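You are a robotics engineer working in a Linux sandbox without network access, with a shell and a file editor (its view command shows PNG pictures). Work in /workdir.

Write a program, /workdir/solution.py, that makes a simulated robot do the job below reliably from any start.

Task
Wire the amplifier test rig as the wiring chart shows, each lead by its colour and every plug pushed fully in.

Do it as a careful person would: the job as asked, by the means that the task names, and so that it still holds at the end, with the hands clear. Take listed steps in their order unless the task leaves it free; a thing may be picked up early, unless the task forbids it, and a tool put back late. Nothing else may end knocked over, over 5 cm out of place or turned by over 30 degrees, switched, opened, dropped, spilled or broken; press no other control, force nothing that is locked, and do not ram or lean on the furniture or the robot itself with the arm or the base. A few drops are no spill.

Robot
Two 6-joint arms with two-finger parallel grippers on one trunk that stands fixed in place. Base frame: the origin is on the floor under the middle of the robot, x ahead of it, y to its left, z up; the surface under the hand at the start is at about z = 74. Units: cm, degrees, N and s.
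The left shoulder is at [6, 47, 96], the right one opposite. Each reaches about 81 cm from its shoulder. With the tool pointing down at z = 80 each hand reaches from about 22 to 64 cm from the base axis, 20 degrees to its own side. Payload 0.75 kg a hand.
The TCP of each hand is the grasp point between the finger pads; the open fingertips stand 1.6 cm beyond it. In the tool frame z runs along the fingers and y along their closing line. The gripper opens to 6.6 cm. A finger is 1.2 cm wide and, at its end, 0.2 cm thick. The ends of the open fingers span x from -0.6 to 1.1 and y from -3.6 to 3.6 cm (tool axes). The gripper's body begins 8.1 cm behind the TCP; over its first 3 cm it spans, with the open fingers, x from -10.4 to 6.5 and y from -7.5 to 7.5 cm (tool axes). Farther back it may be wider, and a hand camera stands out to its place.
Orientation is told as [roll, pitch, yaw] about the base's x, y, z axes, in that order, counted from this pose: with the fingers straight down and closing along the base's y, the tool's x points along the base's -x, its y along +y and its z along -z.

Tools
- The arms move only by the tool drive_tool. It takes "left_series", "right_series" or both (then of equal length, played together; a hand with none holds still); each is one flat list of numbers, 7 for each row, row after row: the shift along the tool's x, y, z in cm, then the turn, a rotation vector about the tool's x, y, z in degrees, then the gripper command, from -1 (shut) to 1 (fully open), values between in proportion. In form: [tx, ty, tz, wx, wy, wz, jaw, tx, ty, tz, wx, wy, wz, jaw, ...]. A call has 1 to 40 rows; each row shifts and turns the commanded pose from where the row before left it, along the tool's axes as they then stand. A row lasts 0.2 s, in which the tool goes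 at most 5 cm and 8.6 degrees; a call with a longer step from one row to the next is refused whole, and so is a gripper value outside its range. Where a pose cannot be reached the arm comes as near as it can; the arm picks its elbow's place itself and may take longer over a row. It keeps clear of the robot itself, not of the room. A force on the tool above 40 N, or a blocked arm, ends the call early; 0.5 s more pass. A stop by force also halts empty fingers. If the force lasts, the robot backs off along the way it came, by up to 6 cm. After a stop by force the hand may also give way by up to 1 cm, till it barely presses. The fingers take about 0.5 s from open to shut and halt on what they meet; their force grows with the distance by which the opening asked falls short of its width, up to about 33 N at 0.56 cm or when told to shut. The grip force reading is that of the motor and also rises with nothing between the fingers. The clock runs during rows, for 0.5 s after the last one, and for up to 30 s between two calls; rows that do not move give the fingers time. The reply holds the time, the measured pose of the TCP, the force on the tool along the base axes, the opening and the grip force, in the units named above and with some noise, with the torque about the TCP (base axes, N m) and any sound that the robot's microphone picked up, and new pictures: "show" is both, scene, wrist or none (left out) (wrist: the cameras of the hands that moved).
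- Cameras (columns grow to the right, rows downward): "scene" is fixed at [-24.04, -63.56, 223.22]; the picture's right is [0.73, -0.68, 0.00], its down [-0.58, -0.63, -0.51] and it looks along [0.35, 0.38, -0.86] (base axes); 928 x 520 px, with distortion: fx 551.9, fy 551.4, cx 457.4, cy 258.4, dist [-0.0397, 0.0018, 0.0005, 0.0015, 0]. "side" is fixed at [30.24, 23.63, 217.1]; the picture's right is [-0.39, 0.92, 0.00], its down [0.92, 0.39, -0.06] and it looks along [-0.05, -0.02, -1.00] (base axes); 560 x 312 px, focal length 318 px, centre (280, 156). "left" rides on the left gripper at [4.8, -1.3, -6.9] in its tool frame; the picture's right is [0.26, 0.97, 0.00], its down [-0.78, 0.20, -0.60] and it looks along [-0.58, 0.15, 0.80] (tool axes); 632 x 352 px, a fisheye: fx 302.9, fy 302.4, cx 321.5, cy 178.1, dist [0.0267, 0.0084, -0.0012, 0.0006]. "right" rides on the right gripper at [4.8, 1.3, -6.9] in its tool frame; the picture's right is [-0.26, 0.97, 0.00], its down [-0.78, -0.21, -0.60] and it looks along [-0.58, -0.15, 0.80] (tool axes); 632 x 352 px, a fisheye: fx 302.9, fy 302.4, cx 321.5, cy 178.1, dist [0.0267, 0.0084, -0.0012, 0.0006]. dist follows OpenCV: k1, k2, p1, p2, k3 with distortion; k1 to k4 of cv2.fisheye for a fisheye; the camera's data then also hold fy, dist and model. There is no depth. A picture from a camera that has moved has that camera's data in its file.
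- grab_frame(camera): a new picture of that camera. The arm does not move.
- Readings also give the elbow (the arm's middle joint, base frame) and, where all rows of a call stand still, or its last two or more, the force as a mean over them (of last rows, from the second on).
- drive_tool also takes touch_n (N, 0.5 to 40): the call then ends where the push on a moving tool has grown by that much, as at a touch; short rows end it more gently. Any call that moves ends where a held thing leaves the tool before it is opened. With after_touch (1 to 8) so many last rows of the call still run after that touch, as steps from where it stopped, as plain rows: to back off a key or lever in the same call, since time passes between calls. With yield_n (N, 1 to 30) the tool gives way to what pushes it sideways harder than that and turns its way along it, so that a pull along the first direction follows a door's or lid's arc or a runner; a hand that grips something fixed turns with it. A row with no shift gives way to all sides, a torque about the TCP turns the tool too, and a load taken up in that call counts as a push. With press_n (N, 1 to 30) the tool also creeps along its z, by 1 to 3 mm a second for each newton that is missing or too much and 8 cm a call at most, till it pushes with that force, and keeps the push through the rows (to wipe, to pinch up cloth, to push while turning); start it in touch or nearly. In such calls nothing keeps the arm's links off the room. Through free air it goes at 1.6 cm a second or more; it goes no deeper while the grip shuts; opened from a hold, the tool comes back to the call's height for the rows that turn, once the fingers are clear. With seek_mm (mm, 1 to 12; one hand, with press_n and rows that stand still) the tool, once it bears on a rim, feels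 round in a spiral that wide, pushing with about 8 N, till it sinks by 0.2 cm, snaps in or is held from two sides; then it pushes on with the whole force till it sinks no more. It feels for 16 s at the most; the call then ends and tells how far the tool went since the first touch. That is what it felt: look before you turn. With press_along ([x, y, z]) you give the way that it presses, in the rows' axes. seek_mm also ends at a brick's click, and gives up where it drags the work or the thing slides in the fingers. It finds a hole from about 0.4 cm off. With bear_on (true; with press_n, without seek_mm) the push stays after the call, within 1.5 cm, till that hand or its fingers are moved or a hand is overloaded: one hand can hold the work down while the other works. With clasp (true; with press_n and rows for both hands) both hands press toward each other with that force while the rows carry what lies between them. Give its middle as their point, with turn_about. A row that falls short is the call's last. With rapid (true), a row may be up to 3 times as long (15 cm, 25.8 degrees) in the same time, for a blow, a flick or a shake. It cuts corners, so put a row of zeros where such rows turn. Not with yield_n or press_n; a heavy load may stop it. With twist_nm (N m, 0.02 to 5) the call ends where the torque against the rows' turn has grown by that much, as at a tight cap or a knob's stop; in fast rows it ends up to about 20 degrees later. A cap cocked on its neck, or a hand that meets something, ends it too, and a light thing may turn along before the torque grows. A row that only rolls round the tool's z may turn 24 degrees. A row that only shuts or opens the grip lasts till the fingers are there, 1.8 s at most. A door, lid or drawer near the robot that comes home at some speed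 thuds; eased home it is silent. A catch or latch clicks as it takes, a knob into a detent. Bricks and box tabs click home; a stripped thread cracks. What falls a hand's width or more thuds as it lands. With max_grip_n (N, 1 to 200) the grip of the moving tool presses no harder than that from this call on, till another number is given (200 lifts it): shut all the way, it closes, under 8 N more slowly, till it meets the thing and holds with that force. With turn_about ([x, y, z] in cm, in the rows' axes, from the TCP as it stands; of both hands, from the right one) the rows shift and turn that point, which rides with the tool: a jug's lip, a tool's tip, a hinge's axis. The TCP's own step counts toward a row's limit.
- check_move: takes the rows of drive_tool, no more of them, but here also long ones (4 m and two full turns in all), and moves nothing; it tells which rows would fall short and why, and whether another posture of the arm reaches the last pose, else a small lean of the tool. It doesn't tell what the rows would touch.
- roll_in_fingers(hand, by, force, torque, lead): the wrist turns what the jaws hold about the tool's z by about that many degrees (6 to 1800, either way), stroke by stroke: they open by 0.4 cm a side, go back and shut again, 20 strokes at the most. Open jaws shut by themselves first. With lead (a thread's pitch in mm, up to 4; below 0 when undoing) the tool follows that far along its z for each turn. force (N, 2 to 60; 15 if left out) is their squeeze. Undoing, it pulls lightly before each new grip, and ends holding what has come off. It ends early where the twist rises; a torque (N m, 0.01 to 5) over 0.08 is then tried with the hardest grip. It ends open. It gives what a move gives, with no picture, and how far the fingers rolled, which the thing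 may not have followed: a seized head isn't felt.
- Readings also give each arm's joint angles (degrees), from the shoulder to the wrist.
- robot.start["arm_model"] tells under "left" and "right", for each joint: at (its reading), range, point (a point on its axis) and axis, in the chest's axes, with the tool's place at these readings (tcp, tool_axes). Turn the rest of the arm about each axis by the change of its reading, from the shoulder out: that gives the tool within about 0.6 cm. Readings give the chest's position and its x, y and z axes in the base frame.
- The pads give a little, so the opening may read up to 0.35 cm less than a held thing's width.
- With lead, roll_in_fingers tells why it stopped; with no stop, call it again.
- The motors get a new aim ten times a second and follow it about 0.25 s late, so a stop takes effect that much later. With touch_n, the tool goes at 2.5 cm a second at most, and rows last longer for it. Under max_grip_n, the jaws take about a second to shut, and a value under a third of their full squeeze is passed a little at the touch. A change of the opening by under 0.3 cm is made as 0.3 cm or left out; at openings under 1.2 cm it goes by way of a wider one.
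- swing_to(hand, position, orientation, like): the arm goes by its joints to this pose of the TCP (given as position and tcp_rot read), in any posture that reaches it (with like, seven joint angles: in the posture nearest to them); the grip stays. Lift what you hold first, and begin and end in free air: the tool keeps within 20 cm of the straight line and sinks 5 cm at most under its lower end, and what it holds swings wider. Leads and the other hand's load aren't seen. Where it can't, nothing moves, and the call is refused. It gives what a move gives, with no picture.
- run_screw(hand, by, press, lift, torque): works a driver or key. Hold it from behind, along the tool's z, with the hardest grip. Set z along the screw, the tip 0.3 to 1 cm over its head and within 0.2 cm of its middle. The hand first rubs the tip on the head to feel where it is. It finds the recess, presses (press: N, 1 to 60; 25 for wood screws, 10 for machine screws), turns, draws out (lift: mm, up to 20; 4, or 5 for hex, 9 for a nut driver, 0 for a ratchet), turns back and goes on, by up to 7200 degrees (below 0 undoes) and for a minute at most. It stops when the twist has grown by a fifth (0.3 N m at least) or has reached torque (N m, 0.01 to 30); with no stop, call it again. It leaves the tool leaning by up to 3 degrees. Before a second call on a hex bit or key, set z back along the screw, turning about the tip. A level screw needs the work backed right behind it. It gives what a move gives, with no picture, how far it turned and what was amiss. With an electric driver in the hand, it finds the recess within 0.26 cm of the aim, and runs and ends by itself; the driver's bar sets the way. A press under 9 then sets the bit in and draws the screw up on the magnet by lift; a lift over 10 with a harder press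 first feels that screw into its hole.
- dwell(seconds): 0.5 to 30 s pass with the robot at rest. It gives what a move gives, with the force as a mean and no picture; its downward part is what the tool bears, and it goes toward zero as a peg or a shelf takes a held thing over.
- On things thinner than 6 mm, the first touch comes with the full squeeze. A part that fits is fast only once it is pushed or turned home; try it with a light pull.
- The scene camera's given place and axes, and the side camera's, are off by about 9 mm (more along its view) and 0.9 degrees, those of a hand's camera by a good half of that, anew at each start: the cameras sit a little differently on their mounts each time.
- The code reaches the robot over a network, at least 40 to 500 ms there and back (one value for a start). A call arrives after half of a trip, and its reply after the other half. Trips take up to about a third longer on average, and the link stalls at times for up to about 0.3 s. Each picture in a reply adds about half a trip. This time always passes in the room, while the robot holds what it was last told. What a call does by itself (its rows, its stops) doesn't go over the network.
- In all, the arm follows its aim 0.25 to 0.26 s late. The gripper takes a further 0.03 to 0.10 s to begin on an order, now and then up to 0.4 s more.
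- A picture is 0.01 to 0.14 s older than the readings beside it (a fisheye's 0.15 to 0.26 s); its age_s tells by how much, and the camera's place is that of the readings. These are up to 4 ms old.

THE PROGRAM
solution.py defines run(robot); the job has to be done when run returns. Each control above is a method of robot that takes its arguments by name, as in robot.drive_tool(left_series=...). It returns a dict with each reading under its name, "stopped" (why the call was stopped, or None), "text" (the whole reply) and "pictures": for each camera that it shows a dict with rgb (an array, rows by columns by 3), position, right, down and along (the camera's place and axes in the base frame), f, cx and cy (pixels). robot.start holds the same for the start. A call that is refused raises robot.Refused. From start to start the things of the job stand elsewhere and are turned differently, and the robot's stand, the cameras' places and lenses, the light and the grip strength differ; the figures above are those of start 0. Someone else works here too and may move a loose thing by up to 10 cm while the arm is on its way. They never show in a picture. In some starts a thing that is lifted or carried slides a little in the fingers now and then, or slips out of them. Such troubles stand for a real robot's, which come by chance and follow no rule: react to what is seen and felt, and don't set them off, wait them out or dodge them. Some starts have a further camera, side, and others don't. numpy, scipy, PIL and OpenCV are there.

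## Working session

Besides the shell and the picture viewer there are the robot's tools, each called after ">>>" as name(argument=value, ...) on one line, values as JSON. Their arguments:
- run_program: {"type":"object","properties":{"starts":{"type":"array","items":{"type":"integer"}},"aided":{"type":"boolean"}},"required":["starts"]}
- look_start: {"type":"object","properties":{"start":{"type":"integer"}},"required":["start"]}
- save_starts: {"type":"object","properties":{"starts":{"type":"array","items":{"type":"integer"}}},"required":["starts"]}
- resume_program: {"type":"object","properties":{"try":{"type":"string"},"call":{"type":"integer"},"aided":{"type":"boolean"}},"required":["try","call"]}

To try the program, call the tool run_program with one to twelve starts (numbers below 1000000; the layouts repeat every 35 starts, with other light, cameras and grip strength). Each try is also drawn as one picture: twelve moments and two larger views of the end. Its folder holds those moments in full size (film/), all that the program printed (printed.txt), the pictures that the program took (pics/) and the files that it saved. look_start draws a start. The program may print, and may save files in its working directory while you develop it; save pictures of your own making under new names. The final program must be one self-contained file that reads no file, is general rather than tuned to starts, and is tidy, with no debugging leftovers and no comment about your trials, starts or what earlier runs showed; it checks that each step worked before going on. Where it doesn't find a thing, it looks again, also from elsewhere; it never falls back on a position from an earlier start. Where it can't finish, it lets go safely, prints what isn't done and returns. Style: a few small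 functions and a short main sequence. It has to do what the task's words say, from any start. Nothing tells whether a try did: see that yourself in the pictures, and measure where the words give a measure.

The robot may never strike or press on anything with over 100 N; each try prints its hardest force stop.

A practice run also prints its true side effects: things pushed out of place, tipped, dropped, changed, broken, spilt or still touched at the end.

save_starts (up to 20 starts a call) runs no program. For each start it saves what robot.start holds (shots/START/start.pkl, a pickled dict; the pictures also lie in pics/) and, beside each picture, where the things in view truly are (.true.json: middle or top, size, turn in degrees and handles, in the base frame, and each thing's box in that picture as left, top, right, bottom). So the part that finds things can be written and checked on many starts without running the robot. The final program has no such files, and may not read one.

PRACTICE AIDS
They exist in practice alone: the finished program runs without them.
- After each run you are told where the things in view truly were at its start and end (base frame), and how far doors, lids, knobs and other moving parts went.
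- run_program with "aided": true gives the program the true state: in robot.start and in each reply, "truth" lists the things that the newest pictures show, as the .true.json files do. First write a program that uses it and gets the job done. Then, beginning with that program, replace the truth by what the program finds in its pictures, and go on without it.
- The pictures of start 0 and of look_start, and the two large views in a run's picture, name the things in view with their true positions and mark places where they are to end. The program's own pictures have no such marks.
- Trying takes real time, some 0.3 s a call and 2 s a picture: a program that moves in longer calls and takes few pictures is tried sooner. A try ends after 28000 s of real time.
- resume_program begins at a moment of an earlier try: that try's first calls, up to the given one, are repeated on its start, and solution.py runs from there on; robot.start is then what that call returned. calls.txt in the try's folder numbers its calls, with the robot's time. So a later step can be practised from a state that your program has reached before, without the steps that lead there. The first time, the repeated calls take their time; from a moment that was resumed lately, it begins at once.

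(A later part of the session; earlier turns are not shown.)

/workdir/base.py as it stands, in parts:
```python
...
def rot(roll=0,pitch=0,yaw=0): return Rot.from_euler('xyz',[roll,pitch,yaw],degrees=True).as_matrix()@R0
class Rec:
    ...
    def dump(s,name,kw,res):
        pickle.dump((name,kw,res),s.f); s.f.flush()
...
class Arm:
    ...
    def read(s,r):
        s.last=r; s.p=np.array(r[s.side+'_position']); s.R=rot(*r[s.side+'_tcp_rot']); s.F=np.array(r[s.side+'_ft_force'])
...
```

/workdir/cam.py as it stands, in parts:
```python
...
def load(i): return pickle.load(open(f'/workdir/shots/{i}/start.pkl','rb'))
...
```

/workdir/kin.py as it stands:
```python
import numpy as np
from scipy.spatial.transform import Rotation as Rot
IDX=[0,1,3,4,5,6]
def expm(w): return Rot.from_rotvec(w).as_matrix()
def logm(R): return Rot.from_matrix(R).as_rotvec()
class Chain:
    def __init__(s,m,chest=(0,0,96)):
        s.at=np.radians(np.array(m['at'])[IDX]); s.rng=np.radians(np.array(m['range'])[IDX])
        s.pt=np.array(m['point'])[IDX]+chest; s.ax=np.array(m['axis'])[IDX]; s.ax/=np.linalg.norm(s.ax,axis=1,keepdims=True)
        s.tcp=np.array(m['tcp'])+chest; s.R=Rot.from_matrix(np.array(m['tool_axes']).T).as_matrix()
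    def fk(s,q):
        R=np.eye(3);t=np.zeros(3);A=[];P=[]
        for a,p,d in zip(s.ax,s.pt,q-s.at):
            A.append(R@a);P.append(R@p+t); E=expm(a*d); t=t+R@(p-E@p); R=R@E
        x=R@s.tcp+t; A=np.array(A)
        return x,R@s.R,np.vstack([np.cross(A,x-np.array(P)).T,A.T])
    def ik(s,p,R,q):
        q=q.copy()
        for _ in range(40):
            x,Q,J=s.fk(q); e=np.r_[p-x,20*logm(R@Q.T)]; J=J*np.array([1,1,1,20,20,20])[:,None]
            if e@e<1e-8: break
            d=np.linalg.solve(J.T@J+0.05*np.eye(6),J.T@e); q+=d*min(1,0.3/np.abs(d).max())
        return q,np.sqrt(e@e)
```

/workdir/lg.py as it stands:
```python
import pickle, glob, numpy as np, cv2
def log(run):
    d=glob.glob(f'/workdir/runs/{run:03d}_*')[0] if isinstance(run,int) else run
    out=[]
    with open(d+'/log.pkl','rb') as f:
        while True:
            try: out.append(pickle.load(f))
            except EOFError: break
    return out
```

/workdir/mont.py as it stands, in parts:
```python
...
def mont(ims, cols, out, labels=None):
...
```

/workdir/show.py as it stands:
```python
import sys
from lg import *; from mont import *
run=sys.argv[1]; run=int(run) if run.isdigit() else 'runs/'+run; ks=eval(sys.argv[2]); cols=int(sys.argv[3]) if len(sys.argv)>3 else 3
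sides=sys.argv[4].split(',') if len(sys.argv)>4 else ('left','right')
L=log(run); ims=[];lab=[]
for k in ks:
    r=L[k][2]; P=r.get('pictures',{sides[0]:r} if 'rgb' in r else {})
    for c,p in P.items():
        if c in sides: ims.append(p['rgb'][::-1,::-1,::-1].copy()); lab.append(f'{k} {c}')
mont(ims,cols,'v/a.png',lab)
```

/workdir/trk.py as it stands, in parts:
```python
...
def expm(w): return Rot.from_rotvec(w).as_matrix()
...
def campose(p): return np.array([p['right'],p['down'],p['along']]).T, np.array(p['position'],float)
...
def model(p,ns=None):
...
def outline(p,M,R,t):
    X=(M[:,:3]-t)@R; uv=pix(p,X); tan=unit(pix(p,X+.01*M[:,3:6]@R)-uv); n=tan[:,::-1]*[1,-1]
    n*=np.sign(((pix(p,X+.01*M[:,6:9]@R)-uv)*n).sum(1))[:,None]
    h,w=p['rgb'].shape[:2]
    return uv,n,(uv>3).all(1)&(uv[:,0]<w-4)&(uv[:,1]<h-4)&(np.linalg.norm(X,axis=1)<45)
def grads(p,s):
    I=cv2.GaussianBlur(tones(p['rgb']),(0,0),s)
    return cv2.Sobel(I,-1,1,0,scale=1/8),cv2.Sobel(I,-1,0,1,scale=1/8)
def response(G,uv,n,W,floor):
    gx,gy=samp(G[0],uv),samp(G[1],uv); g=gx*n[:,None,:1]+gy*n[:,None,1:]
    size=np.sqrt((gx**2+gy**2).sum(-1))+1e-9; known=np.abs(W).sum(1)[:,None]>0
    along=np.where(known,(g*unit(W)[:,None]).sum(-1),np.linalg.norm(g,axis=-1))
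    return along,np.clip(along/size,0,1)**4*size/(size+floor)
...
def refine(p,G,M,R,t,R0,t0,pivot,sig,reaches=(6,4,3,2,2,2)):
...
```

View /workdir/v/b.png

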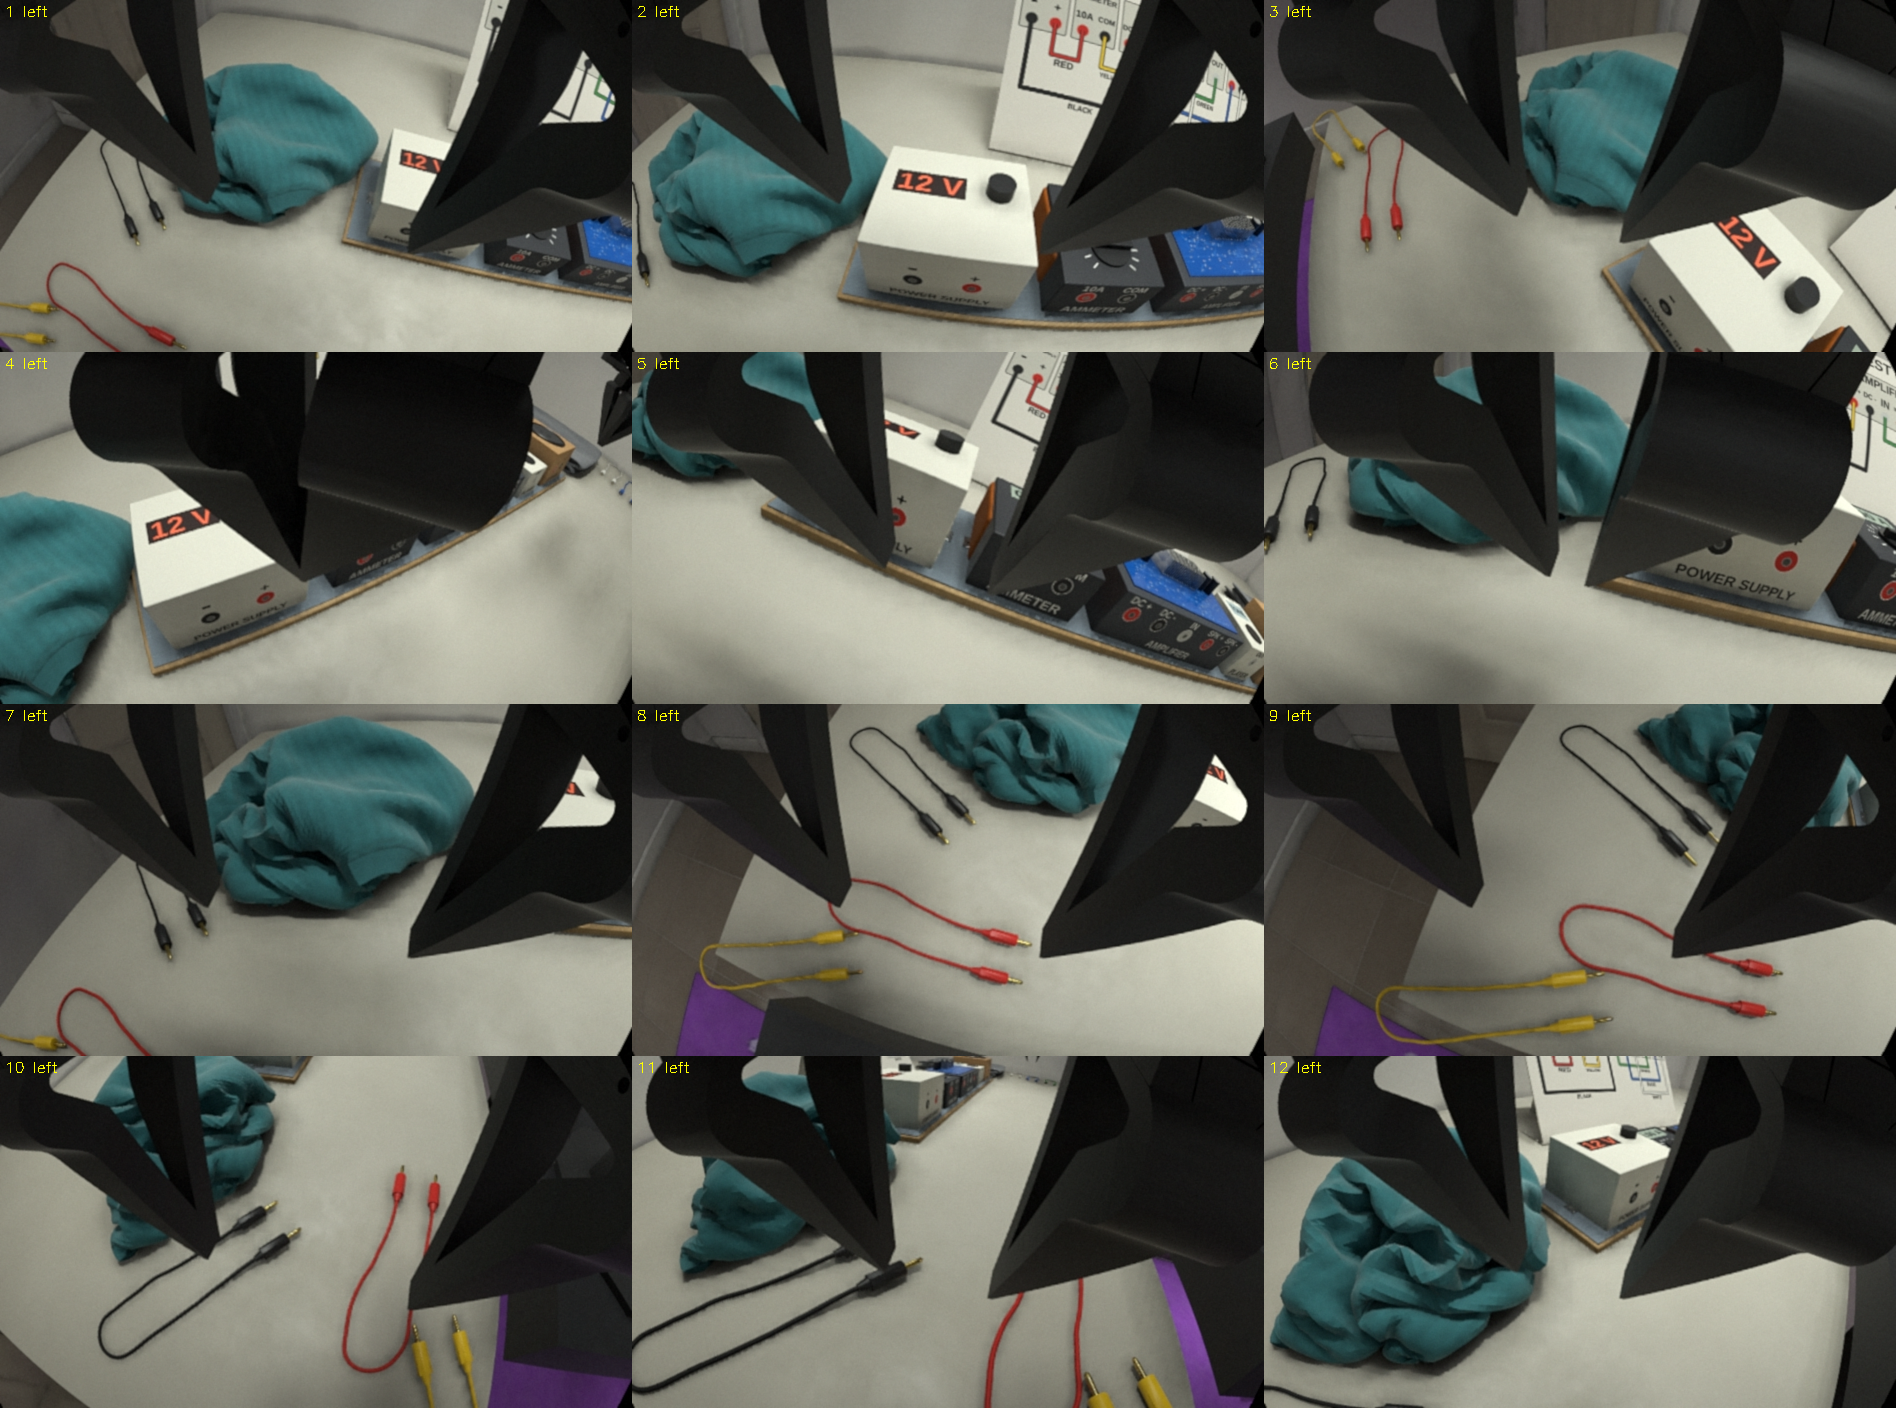

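View /workdir/v/a.png

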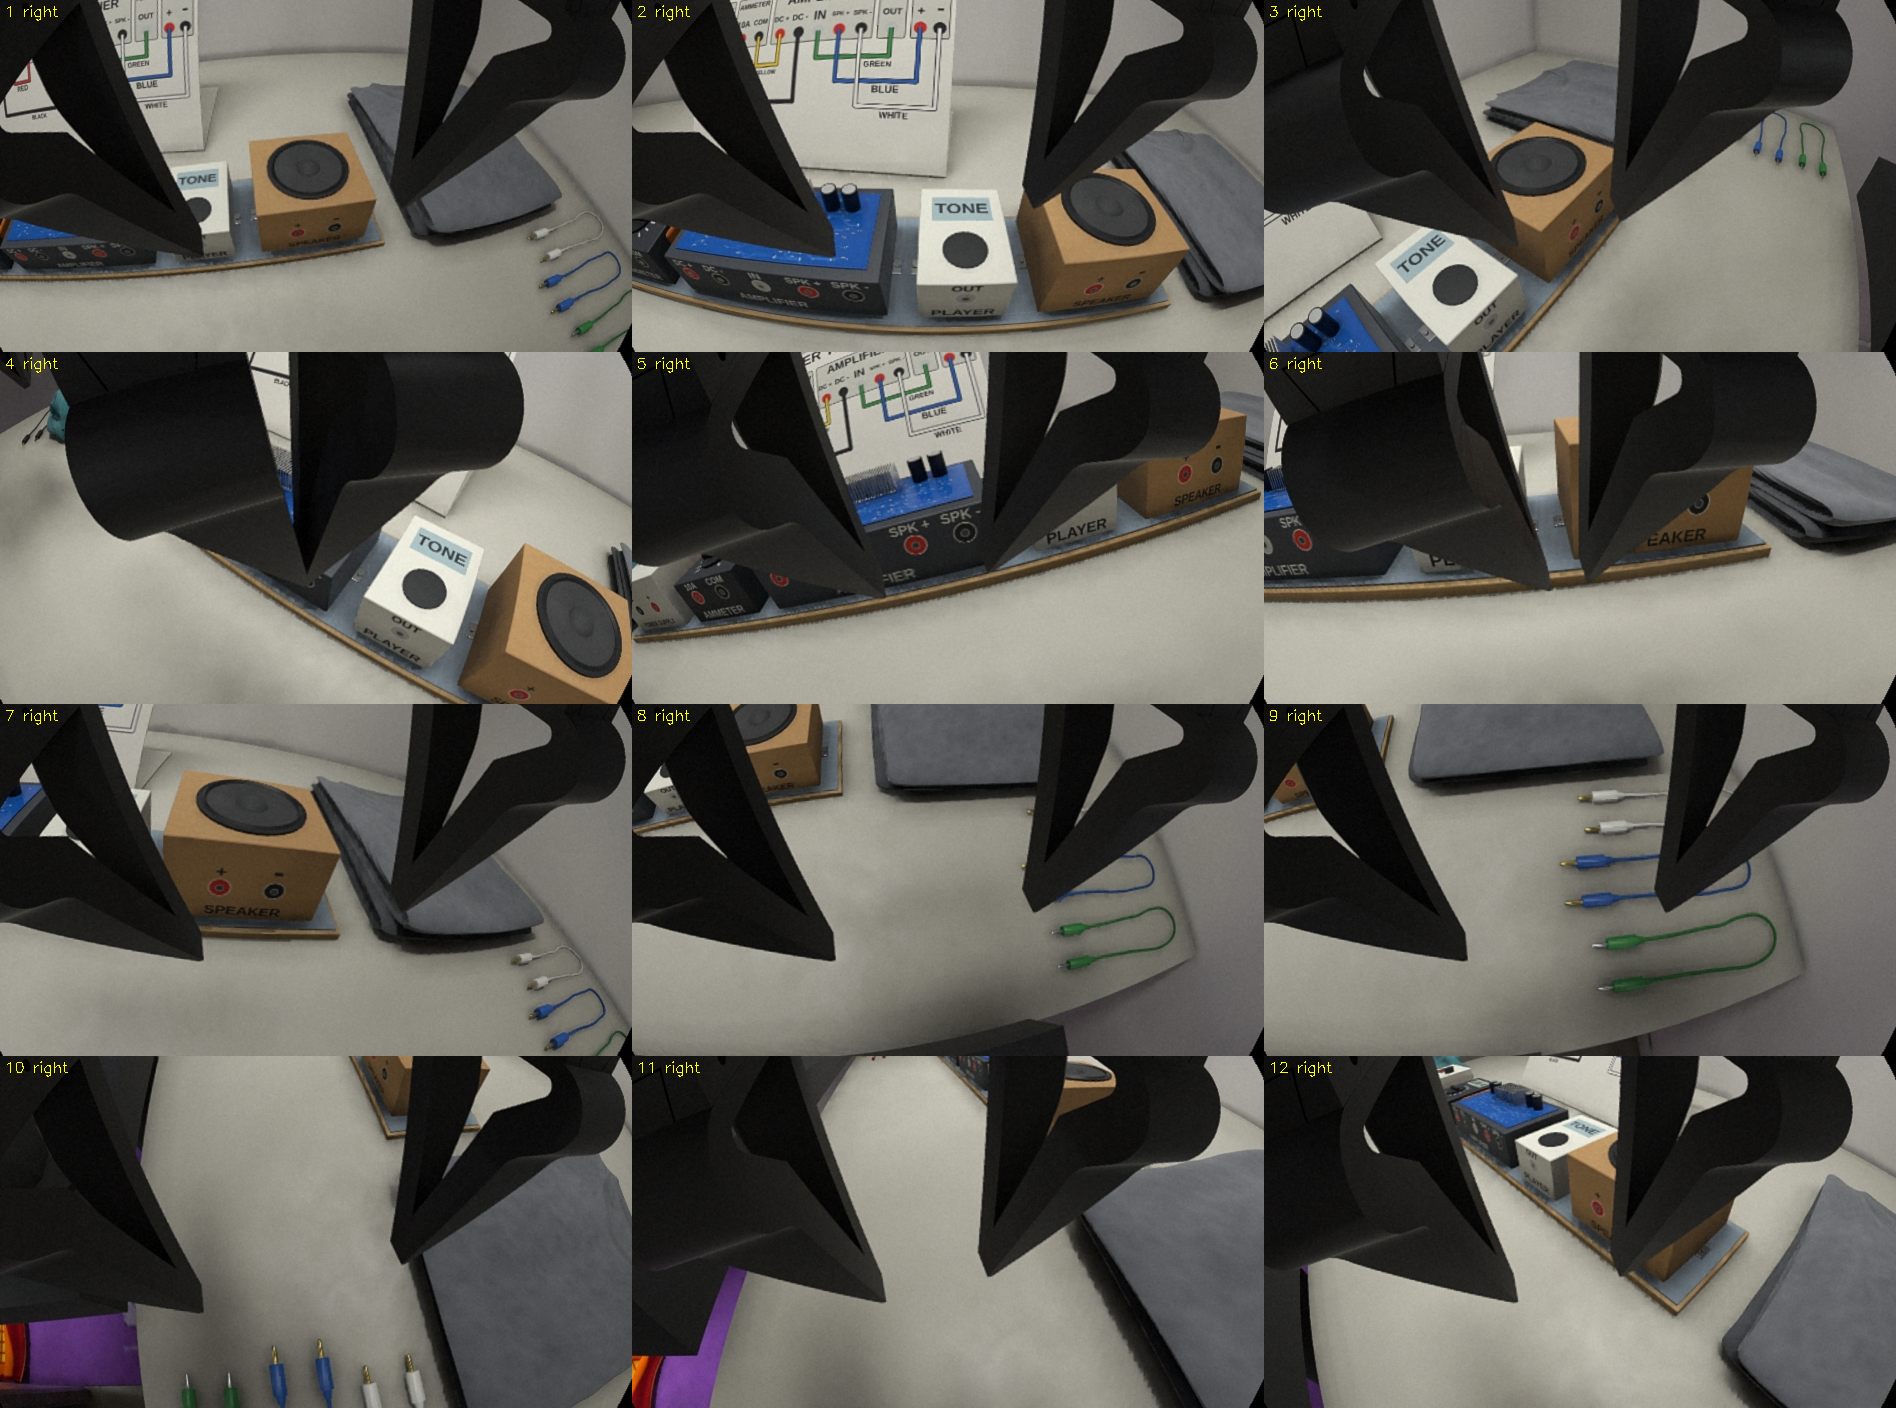

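```bash
cd /workdir; python -c "
import json,glob,numpy as np
from cam import *
names=set()
for i in range(35):
    T={}
    for f in glob.glob(f'shots/{i}/pics/*.true.json'):
        for t in json.load(open(f))['things']:
            names.add(t['name'])
            if 'plug' not in t['name'] and 'lead' not in t['name']: T[t['name']]=t
    s=load(i)
    print(i,[(k[:14],t.get('centre',t.get('middle')),t.get('yaw')) for k,t in T.items()],list(s['pictures'])[3:], np.round(s['pictures']['scene']['position'],0))
print(names)
"
```

```text
0 [] ['side'] [-24. -64. 223.]
1 [] ['side'] [ 92.  98. 207.]
2 [] ['side'] [ 70.  89. 179.]
3 [] ['side'] [ 78.  58. 192.]
4 [] ['side'] [-10. 130. 184.]
5 [] ['side'] [ 88.  43. 193.]
6 [] ['side'] [-21. -51. 192.]
7 [] ['side'] [-27.  85. 209.]
8 [] ['side'] [-14.  69. 190.]
9 [] ['side'] [ 86. 141. 225.]
10 [] ['side'] [ 90. -60. 193.]
11 [] ['side'] [-21. 123. 182.]
12 [] ['side'] [ 17. 124. 196.]
13 [] ['side'] [-47.  53. 166.]
14 [] ['side'] [-33. 133. 168.]
15 [] ['side'] [-41. 157. 195.]
16 [] ['side'] [  8. 113. 203.]
17 [] ['side'] [-16.  64. 188.]
18 [] ['side'] [ 76.  58. 195.]
19 [] ['side'] [-25. 125. 227.]
20 [] ['side'] [ 77.  75. 178.]
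21 [] ['side'] [ 71. 149. 216.]
22 [] ['side'] [-19.  70. 183.]
23 [] ['side'] [-29. -57. 224.]
24 [] ['side'] [-43.  56. 178.]
25 [] ['side'] [-13. 160. 213.]
26 [] ['side'] [-29. -53. 184.]
27 [] ['side'] [ 83. -60. 184.]
28 [] ['side'] [ 65.  65. 195.]
29 [] ['side'] [-20.  76. 220.]
30 [] ['side'] [  2. 131. 184.]
31 [] ['side'] [-48. 147. 192.]
32 [] ['side'] [ -7. 149. 230.]
33 [] ['side'] [-54. 147. 213.]
34 [] ['side'] [-36. 126. 177.]
{'patch lead', 'banana plug', 'jack plug'}
```

```bash
cd /workdir; cat > a1.py <<'E'
import sys,time
from cam import *; from mont import *; from trk import *; from lg import *; from base import rot
np.set_printoptions(precision=2,suppress=True,linewidth=200)
V,par=pickle.load(open('cal.pkl','rb')); M,_=model(par)
def wide(p,Ro,to,span=(10,14,2),yaws=(-6,0,6),keep=8):
    Rc,tc=campose(p); G=grads(p,3.5); out=[]
    grid=np.stack(np.meshgrid(*[np.arange(-s,s+.01,d) for s,d in zip(span,(.5,.5,2))],indexing='ij'),-1).reshape(-1,3); C=[]
    for a in yaws:
        Q=Ro@expm([0,0,np.radians(a)]); R0,t0=Q.T@Rc,Q.T@(tc-to)
        A=M[::3]; A=A[np.abs(A[:,1]-t0[1])<34]; uv,n,ok=outline(p,A,R0,t0); X=(A[:,:3]-t0)@R0
        sc=np.concatenate([response(G,pix(p,X[:,None]-g@R0),n,A[:,9:12],.01)[1].sum(0) for g in np.array_split(grid,1+len(grid)//500)])
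        for _ in range(keep):
            k=sc.argmax(); C.append((sc[k],R0,t0+grid[k])); sc[np.linalg.norm((grid-grid[k])[:,:2],axis=1)<1.6]=-1
    C.sort(key=lambda c:-c[0]); G=grads(p,1.); G2=grads(p,2.)
    for s,R0,t0 in C[:keep]:
        piv=t0+R0[:,2]*20
        R,t,_,_=refine(p,G2,M,R0,t0,R0,t0,piv,(2,6),(12,9,6))
        out.append(refine(p,G,M,R,t,R0,t0,piv,(2,6))+(s,))
    return out
res={}
for s in (1,7,14,19,33,34,23,10):
    L=log(f'runs/019_start{s}')
    for side in('left','right'):
        p=L[2][2]['pictures'][side]; t0=time.time(); out=wide(p,np.eye(3),np.array([51,5,74.]))
        R,t,sc,cov,_=max(out,key=lambda o:o[2]); Rc,tc=campose(p); Ro=Rc@R.T; to=tc-Ro@t
        print(s,side,round(time.time()-t0,1),[(round(o[2]),round(float(o[4]))) for o in out],to,np.degrees(Rot.from_matrix(Ro).as_rotvec()))
        res[s,side]=(Ro,to)
pickle.dump(res,open('a1.pkl','wb'))
E
python a1.py
```

```text
1 left 0.7 [(270, 76), (152, 69), (269, 64), (171, 62), (168, 61), (269, 61), (124, 60), (110, 58)] [52.24 -3.09 74.58] [-1.74 -0.53  1.05]
1 right 0.6 [(248, 85), (246, 77), (157, 73), (177, 69), (155, 64), (133, 64), (156, 63), (117, 63)] [50.2  -1.92 73.72] [-2.08 -4.    4.51]
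7 left 0.7 [(226, 67), (226, 58), (210, 55), (101, 51), (102, 51), (104, 50), (63, 50), (99, 49)] [46.18 -8.28 73.5 ] [ 1.4  -2.88 -1.91]
7 right 0.6 [(284, 83), (132, 72), (283, 67), (101, 66), (100, 62), (108, 61), (103, 60), (166, 60)] [46.77 -6.1  74.79] [ 4.09  0.79 -3.6 ]
14 left 0.6 [(68, 65), (298, 64), (78, 61), (296, 58), (297, 58), (83, 56), (75, 55), (64, 55)] [50.19 11.66 75.24] [-3.8   0.85  1.61]
14 right 0.5 [(225, 78), (124, 63), (146, 56), (128, 55), (124, 54), (94, 51), (103, 49), (111, 49)] [52.74 11.73 72.29] [-0.78  0.83 -2.07]
19 left 0.6 [(231, 71), (231, 64), (139, 59), (145, 58), (231, 56), (107, 54), (130, 51), (230, 51)] [50.76 -8.96 73.65] [ 0.79 -1.81 -2.67]
19 right 0.6 [(322, 89), (323, 78), (196, 70), (177, 67), (142, 64), (151, 63), (174, 60), (141, 59)] [51.61 -7.83 73.38] [-0.3   0.01 -0.49]
33 left 0.6 [(377, 92), (377, 76), (377, 72), (165, 72), (173, 70), (154, 69), (219, 65), (187, 64)] [51.08 12.88 73.6 ] [-0.59  2.02  1.28]
33 right 0.5 [(246, 95), (142, 77), (244, 74), (159, 73), (94, 72), (138, 70), (136, 70), (126, 66)] [51.58 12.64 74.57] [ 0.21 -1.08  0.33]
34 left 0.6 [(35, 44), (28, 42), (50, 41), (43, 40), (46, 40), (34, 39), (37, 39), (36, 39)] [52.9  -1.32 71.83] [-3.26  1.45 -8.  ]
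34 right 0.5 [(38, 38), (43, 36), (23, 36), (15, 36), (36, 35), (17, 35), (23, 35), (48, 35)] [56.37  1.57 76.48] [0.48 0.68 5.29]
23 left 0.7 [(348, 75), (348, 64), (347, 63), (152, 55), (176, 54), (347, 53), (142, 53), (196, 53)] [52.52  7.69 72.77] [-0.71  0.87  2.12]
23 right 0.5 [(172, 53), (172, 46), (55, 43), (131, 42), (173, 41), (141, 40), (82, 39), (117, 39)] [52.45  8.19 74.92] [ 2.86 -2.02 -1.03]
10 left 0.7 [(258, 67), (64, 65), (156, 56), (139, 54), (41, 52), (47, 52), (258, 50), (73, 49)] [50.1   2.46 73.94] [-1.82  3.06  2.18]
10 right 0.6 [(250, 72), (134, 59), (248, 57), (126, 54), (107, 54), (128, 52), (108, 50), (84, 49)] [52.08  1.57 71.97] [-0.23  0.88 -1.17]
```

```bash
cd /workdir; python show.py 019_start34 "[1,2,5,6,7,8]" 3
```

```text
(no output)
```

View /workdir/v/a.png

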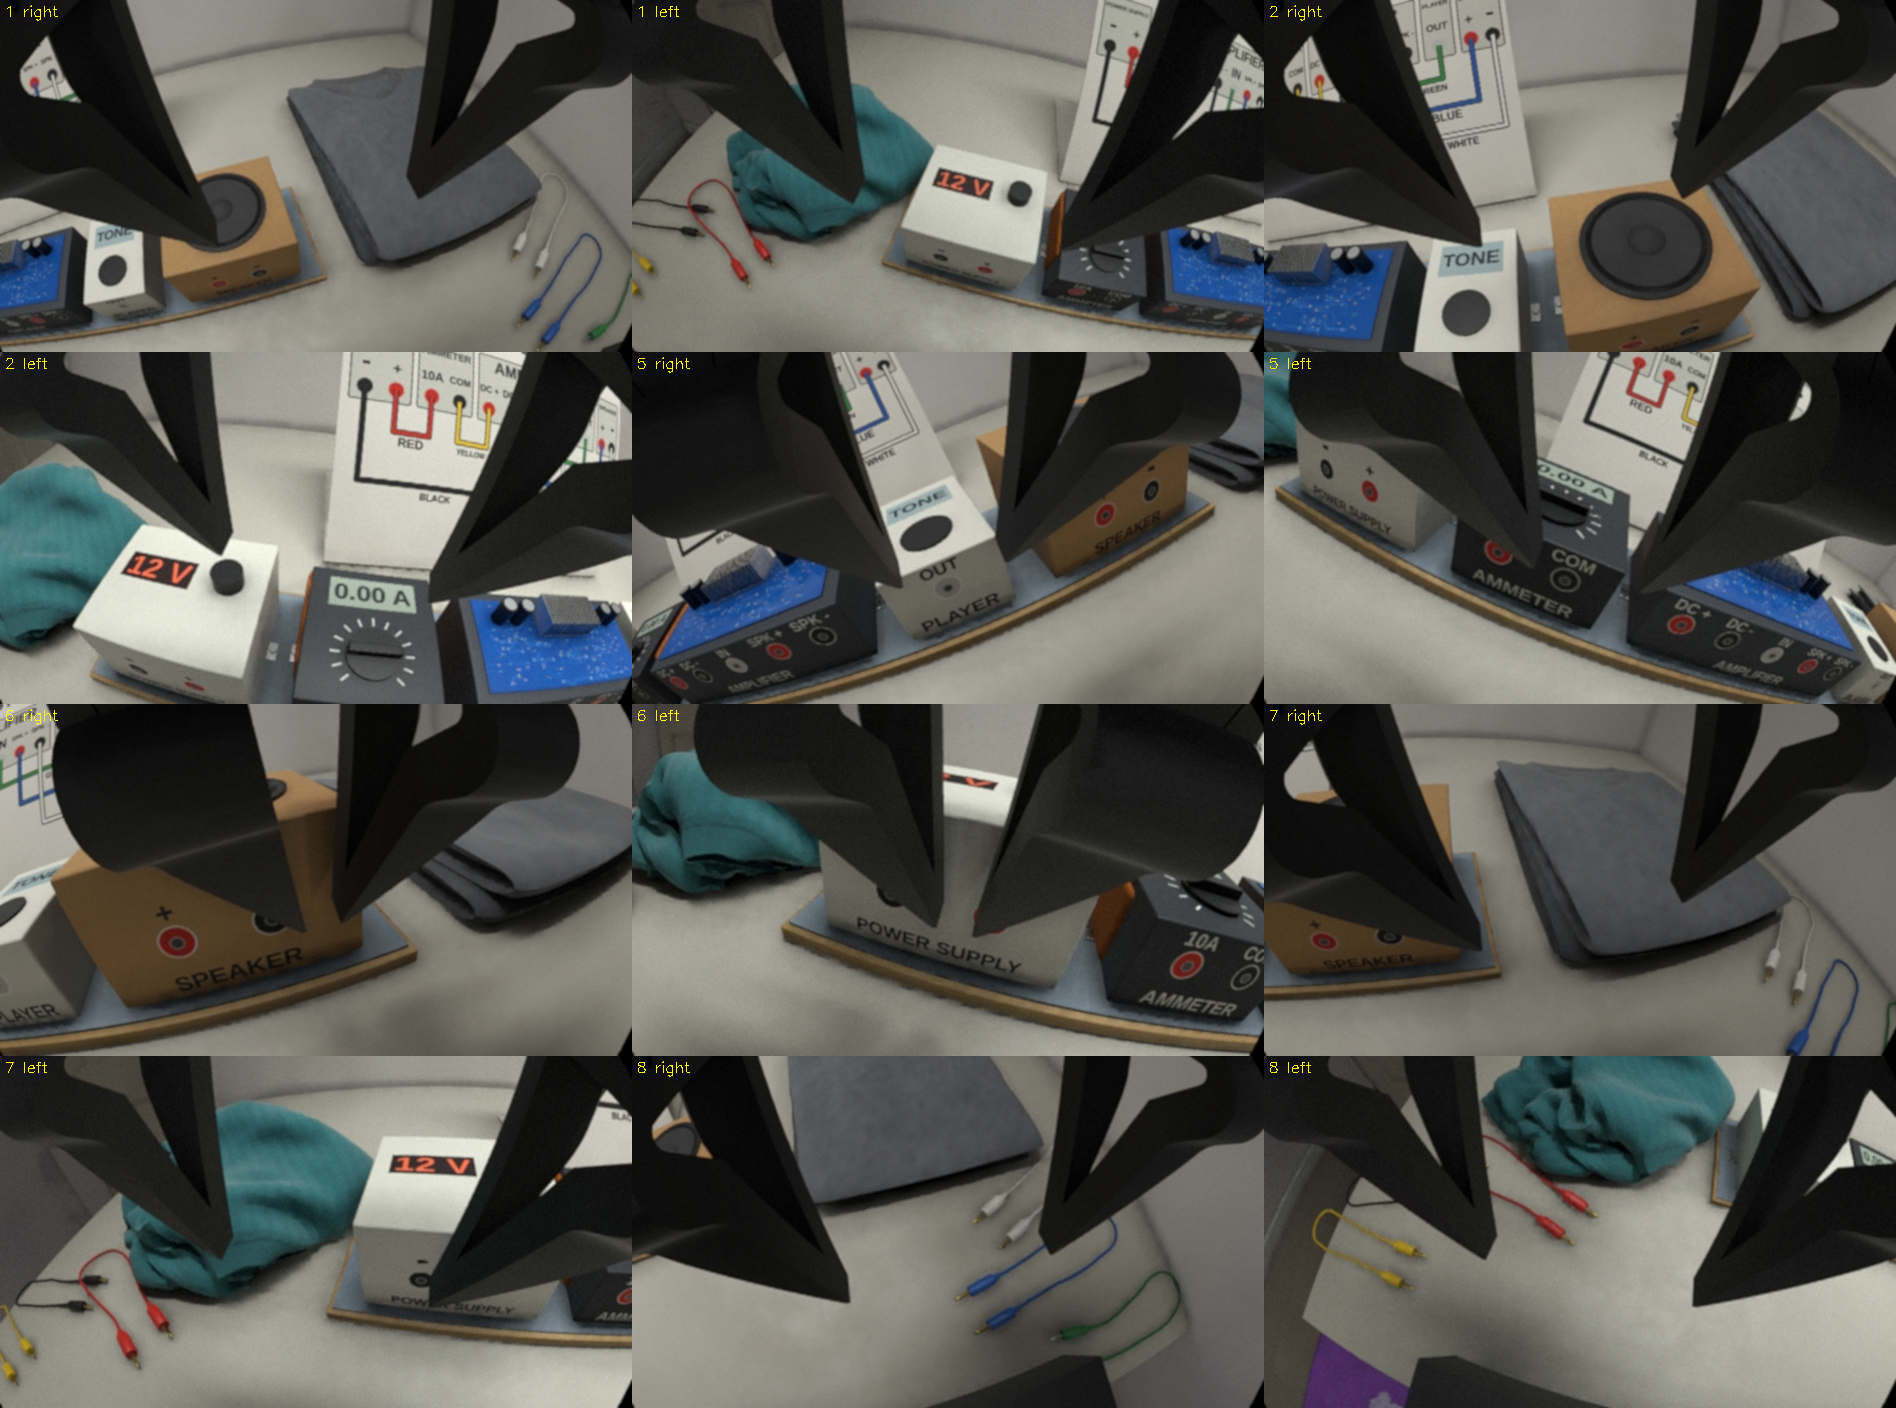

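```bash
cd /workdir; cat > a2.py <<'E'
import sys,time
from cam import *; from mont import *; from trk import *; from lg import *; from base import rot
np.set_printoptions(precision=2,suppress=True,linewidth=200)
exec(open('a1.py').read().split('res={}')[0])
res=pickle.load(open('a1.pkl','rb')); out={}
for s in (1,7,14,19,33,34,23,10):
    L=log(f'runs/019_start{s}')
    for side in('left','right'):
        Ro,to=res[s,side]
        if s==34: Ro,to=np.eye(3),np.array([43,-2,74.])
        row=[]
        for k in (1,2,3,4,5,6,7,12):
            r=L[k][2]; p=r['pictures'][side]
            o=wide(p,Ro,to,(4,4,2) if s!=34 else (6,10,2),(-4,0,4),6); R,t,sc,cov,_=max(o,key=lambda o:o[2])
            out[s,side,k]=dict(R=R,t=t,sc=sc,cov=cov,q=np.radians(r[side+'_joint angles']),cam=campose(p),p=np.array(r[side+'_position']),T=rot(*r[side+'_tcp_rot']))
            Rc,tc=campose(p); Q=Rc@R.T; row.append(f"{k}:{sc:3.0f} {(tc-Q@t).round(0)}")
        print(s,side[0],' '.join(row))
pickle.dump(out,open('a2.pkl','wb'))
E
python a2.py
```

```text
1 l 1:134 [53. -3. 75.] 2:270 [52. -3. 75.] 3: 92 [52. -3. 75.] 4:131 [53. -3. 75.] 5:249 [52. -3. 74.] 6:148 [52. -3. 75.] 7: 25 [57. -3. 75.] 12:133 [54. -2. 74.]
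1 r 1:138 [50. -2. 73.] 2:248 [50. -2. 74.] 3: 93 [50. -1. 74.] 4:118 [50. -2. 74.] 5:217 [49. -0. 74.] 6: 60 [50. -5. 73.] 7: 91 [48. -1. 73.] 12:144 [47. -3. 71.]
7 l 1:128 [47. -8. 73.] 2:226 [46. -8. 73.] 3: 63 [46. -8. 73.] 4:160 [46. -8. 74.] 5:278 [45. -9. 74.] 6: 90 [44. -9. 74.] 7: 12 [48. -7. 71.] 12: 81 [46. -8. 72.]
7 r 1:252 [47. -6. 75.] 2:285 [47. -6. 75.] 3:109 [47. -6. 75.] 4:140 [47. -6. 75.] 5:384 [47. -8. 74.] 6:135 [48. -8. 75.] 7:116 [48. -7. 75.] 12:172 [50. -8. 77.]
14 l 1:169 [51. 11. 76.] 2:299 [50. 12. 75.] 3:163 [50. 11. 75.] 4:148 [51. 12. 75.] 5:257 [50. 13. 74.] 6:111 [51. 13. 75.] 7:134 [51. 12. 76.] 12:191 [54. 13. 77.]
14 r 1: 43 [53. 11. 72.] 2:224 [53. 12. 72.] 3: 75 [53. 11. 72.] 4: 65 [51. 12. 73.] 5:184 [54. 11. 72.] 6: 90 [54. 12. 73.] 7: 12 [55.  7. 69.] 12: 67 [52. 13. 73.]
19 l 1: 80 [51. -9. 74.] 2:231 [51. -9. 74.] 3: 88 [50. -9. 74.] 4: 92 [51. -9. 74.] 5:222 [ 50. -10.  74.] 6: 78 [50. -9. 74.] 7: 21 [49. -5. 66.] 12:105 [49. -8. 73.]
19 r 1:166 [51. -8. 73.] 2:323 [52. -8. 73.] 3:162 [51. -8. 73.] 4:184 [52. -8. 73.] 5:240 [52. -8. 73.] 6:160 [52. -8. 73.] 7:134 [52. -8. 73.] 12:140 [51. -7. 74.]
33 l 1:226 [51. 12. 74.] 2:377 [51. 13. 74.] 3:186 [51. 13. 74.] 4:237 [51. 13. 73.] 5:285 [52. 14. 74.] 6:225 [53. 14. 74.] 7:138 [52. 13. 74.] 12:183 [52. 11. 75.]
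33 r 1: 76 [52. 12. 75.] 2:247 [52. 13. 75.] 3: 67 [52. 12. 75.] 4: 99 [53. 10. 72.] 5:267 [51. 13. 75.] 6:116 [51. 13. 75.] 7:  7 [55.  8. 76.] 12: 75 [51. 12. 73.]
34 l 1:206 [41.  2. 74.] 2:111 [41.  2. 74.] 3: 55 [41.  2. 74.] 4:176 [41.  2. 74.] 5:258 [40.  1. 74.] 6:102 [40.  1. 74.] 7: 74 [40.  1. 74.] 12: 67 [41.  2. 70.]
34 r 1:211 [39.  2. 74.] 2: 90 [40.  2. 74.] 3: 54 [39.  2. 73.] 4:216 [40.  2. 74.] 5:272 [40.  2. 74.] 6:102 [39.  2. 73.] 7: 60 [38.  2. 73.] 12: 31 [55.  3. 71.]
23 l 1:172 [53.  8. 73.] 2:348 [53.  8. 73.] 3:178 [52.  9. 73.] 4:191 [52.  7. 72.] 5:224 [53.  8. 73.] 6:197 [54.  8. 73.] 7:117 [53.  8. 74.] 12:135 [53.  6. 73.]
23 r 1: 50 [51.  6. 78.] 2:173 [52.  8. 75.] 3: 89 [52.  8. 75.] 4: 85 [53.  8. 75.] 5:172 [52.  8. 75.] 6: 87 [52.  8. 76.] 7: 14 [56.  6. 75.] 12: 93 [55.  7. 75.]
10 l 1:122 [50.  1. 74.] 2:258 [50.  2. 74.] 3:111 [51.  2. 74.] 4:149 [50.  3. 74.] 5:169 [52.  4. 73.] 6: 55 [52.  6. 74.] 7:117 [51.  3. 74.] 12:125 [52.  2. 77.]
10 r 1:102 [51.  2. 73.] 2:250 [52.  2. 72.] 3: 94 [52.  1. 72.] 4:132 [52.  2. 72.] 5:145 [53.  1. 72.] 6:130 [53.  1. 72.] 7: 59 [53.  1. 72.] 12:118 [52.  3. 73.]
```

```bash
cd /workdir; cat > a3.py <<'E'
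import sys,time
from kin import *; from lg import *; import pickle
from scipy.optimize import least_squares
np.set_printoptions(precision=2,suppress=True,linewidth=200)
D=pickle.load(open('a2.pkl','rb'))
for s in (1,7,14,19,33,34,23,10):
    L=log(f'runs/019_start{s}'); ch={a:Chain(L[0][2]['arm_model'][a],L[0][2]['chest position']) for a in('left','right')}
    V=[(a,k,d) for (ss,a,k),d in D.items() if ss==s and d['sc']>85]
    def pred(x,a,d):
        th=x[4+12*(a=='right'):][:12]; q=d['q'][IDX]
        p0,T0,J=ch[a].fk(q); e=J@np.radians(th[:6]); T=expm(e[3:])@d['T']; p=d['p']+e[:3]
        Rc,tc=d['cam']; mR=d['T'].T@Rc; mt=d['T'].T@(tc-d['p'])
        Rc=T@expm(np.radians(th[9:12]))@mR; tc=p+T@(mt+th[6:9]); Q=expm([0,0,np.radians(x[3])])
        return Q.T@Rc,Q.T@(tc-x[:3]),-mR.T@mt
    def err(x,a,d):
        R,t,c=pred(x,a,d); return np.r_[t+R@c-(d['t']+d['R']@c),np.degrees(logm(R@d['R'].T))]
    def f(x):
        o=[(x[2]-74)/.1]
        for a,k,d in V:
            R,t,c=pred(x,a,d); c=np.array([0,0,20.]); e=np.r_[t+R@c-(d['t']+d['R']@c),logm(R@d['R'].T)]
            Cv=d['cov']+np.diag([.1**2]*3+[np.radians(.2)**2]*3); o+=list(np.linalg.solve(np.linalg.cholesky(Cv),e))
        for i in (4,16): o+=list(x[i:i+6]/2)+list(x[i+6:i+9]/.35)+list(x[i+9:i+12]/.4)
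        return np.array(o)
    x=np.zeros(28); x[:4]=[50,0,74,0]; r=least_squares(f,x,loss='soft_l1'); x=r.x
    print(s,'rig',x[:4],'cost',round(r.cost,1))
    for a,i in(('left',4),('right',16)):
        E=np.array([err(x,b,d) for b,k,d in V if b==a])
        print('  ',a[0],'dq',x[i:i+6],'mount',x[i+6:i+12],'rms',np.sqrt((E**2).mean(0)),len(E))
        if len(sys.argv)>1 and s==int(sys.argv[1]): print(E)
E
python a3.py 33
```

```text
1 rig [51.08 -2.82 73.92 -0.25] cost 17.7
   l dq [ 0.38  0.71 -0.92 -1.12  2.03 -0.64] mount [ 0.18 -0.16 -0.32  0.52 -0.15  0.04] rms [0.08 0.06 0.12 0.16 0.3  0.17] 7
   r dq [-1.95  0.41 -0.08  3.43  1.14  1.41] mount [-0.67 -0.22 -0.38 -0.2   0.29  0.06] rms [0.13 0.1  0.14 0.25 0.39 0.33] 7
7 rig [46.09 -7.96 73.95 -0.01] cost 23.0
   l dq [-0.81 -0.07 -0.08  1.96  1.24  0.4 ] mount [-0.08  0.32 -0.05  0.61  0.74 -0.04] rms [0.13 0.13 0.05 0.19 0.46 0.15] 5
   r dq [ 1.14  0.48 -0.24 -4.48  1.45 -0.68] mount [ 0.   -0.35 -0.4  -0.48  0.26 -0.02] rms [0.07 0.22 0.11 0.37 0.5  0.51] 8
14 rig [51.77 13.02 73.97  0.58] cost 17.0
   l dq [ 0.26  1.09 -1.19 -3.86  1.62  0.55] mount [-0.72 -0.15  0.81 -0.08  0.34  0.01] rms [0.19 0.1  0.14 0.27 0.4  0.25] 8
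   r dq [ 0.67 -0.24  0.07 -0.13 -1.96 -1.66] mount [-0.05 -0.23 -0.7   0.11  0.43 -0.02] rms [0.26 0.05 0.28 0.27 0.66 0.42] 3
19 rig [51.62 -7.66 73.93 -0.1 ] cost 12.6
   l dq [-1.1   0.5  -0.23  0.94  0.81  1.41] mount [ 0.09  0.41 -0.53  0.34  0.12 -0.08] rms [0.39 0.13 0.12 0.56 0.68 0.37] 5
   r dq [-0.17  0.29  0.02 -0.29 -0.96 -0.26] mount [ 0.16  0.   -0.66 -0.19  0.29 -0.  ] rms [0.11 0.06 0.11 0.18 0.44 0.14] 8
33 rig [52.63 12.63 73.99  0.39] cost 33.9
   l dq [ 0.17  0.91 -1.14 -2.42 -1.58  0.45] mount [ 0.27 -0.04 -0.06 -0.01  0.48 -0.02] rms [0.12 0.12 0.18 0.27 0.71 0.23] 8
[[-0.08 -0.13 -0.13  0.01 -0.33  0.1 ]
 [-0.12  0.02 -0.06 -0.04 -0.21 -0.02]
 [-0.05  0.11 -0.1  -0.17 -0.22 -0.05]
 [ 0.08 -0.19 -0.27  0.69  0.    0.41]
 [-0.27  0.06 -0.35  0.18 -1.59 -0.11]
 [-0.06  0.01 -0.19  0.03 -1.05  0.05]
 [-0.02 -0.22  0.01  0.1  -0.21  0.45]
 [-0.05 -0.07 -0.04  0.15 -0.28  0.09]]
   r dq [-0.45  1.02 -0.94  1.89  0.01 -1.75] mount [-1.13 -0.16  0.29  0.97  0.02 -0.05] rms [0.35 0.35 0.18 1.68 0.49 1.17] 4
[[-0.02  0.29 -0.07  0.12 -0.15  0.21]
 [ 0.68  0.63 -0.29 -3.35  0.97 -2.32]
 [-0.11  0.03  0.12 -0.16  0.03 -0.14]
 [-0.11  0.01  0.15 -0.16 -0.03 -0.27]]
34 rig [41.41  2.11 73.99 -0.14] cost 9.5
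   l dq [-0.73  0.54 -0.83  1.22  0.87  1.21] mount [ 0.03  0.63  0.14  0.25  0.39 -0.08] rms [0.04 0.08 0.1  0.22 0.09 0.14] 5
   r dq [-0.53  0.46 -0.53  0.35  0.67  3.32] mount [-0.07  0.11 -0.04 -0.12  0.39  0.06] rms [0.06 0.06 0.09 0.19 0.26 0.03] 5
23 rig [51.46  6.63 73.88 -0.68] cost 20.3
   l dq [ 0.61  0.87 -0.77 -0.47 -0.8  -1.92] mount [ 0.62 -0.3  -1.45 -0.3  -0.    0.07] rms [0.17 0.13 0.13 0.36 0.53 0.42] 8
   r dq [-0.36  0.54 -0.65 -1.55  2.87 -0.4 ] mount [-0.04  0.36 -0.99 -0.16  0.36 -0.06] rms [0.19 0.04 0.24 0.15 1.18 0.14] 5
10 rig [52.3   2.25 73.96 -0.12] cost 19.1
   l dq [ 1.07  1.07 -1.17 -3.71 -1.4   0.44] mount [-0.83  0.21  0.21 -0.32  0.17 -0.02] rms [0.14 0.11 0.14 0.34 0.36 0.34] 7
   r dq [ 0.22  0.45 -0.52 -0.69 -1.41 -0.33] mount [-0.08  0.02 -1.62  0.    0.23 -0.02] rms [0.34 0.19 0.14 0.34 0.6  0.3 ] 7
```

```bash
cd /workdir; cat > a4.py <<'E'
from cam import *; from mont import *; from lg import *; from trk import *; from base import rot
ims=[]
for s,k,side in ((7,10,'left'),(7,11,'right'),(7,6,'left'),(7,10,'right')):
    r=log(f'runs/019_start{s}')[k][2]; p=r['pictures'][side]; a=p['rgb'][::-1,::-1,::-1][90:290,160:470]
    a=(255*(a/255.)**.55).astype(np.uint8); ims.append(cv2.resize(a,None,fx=3,fy=3,interpolation=cv2.INTER_CUBIC)); print(r[side+'_gripper_width'])
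mont(ims,2,'v/a.png')
E
python a4.py
```

```text
6.6
3.29
1.08
6.6
```

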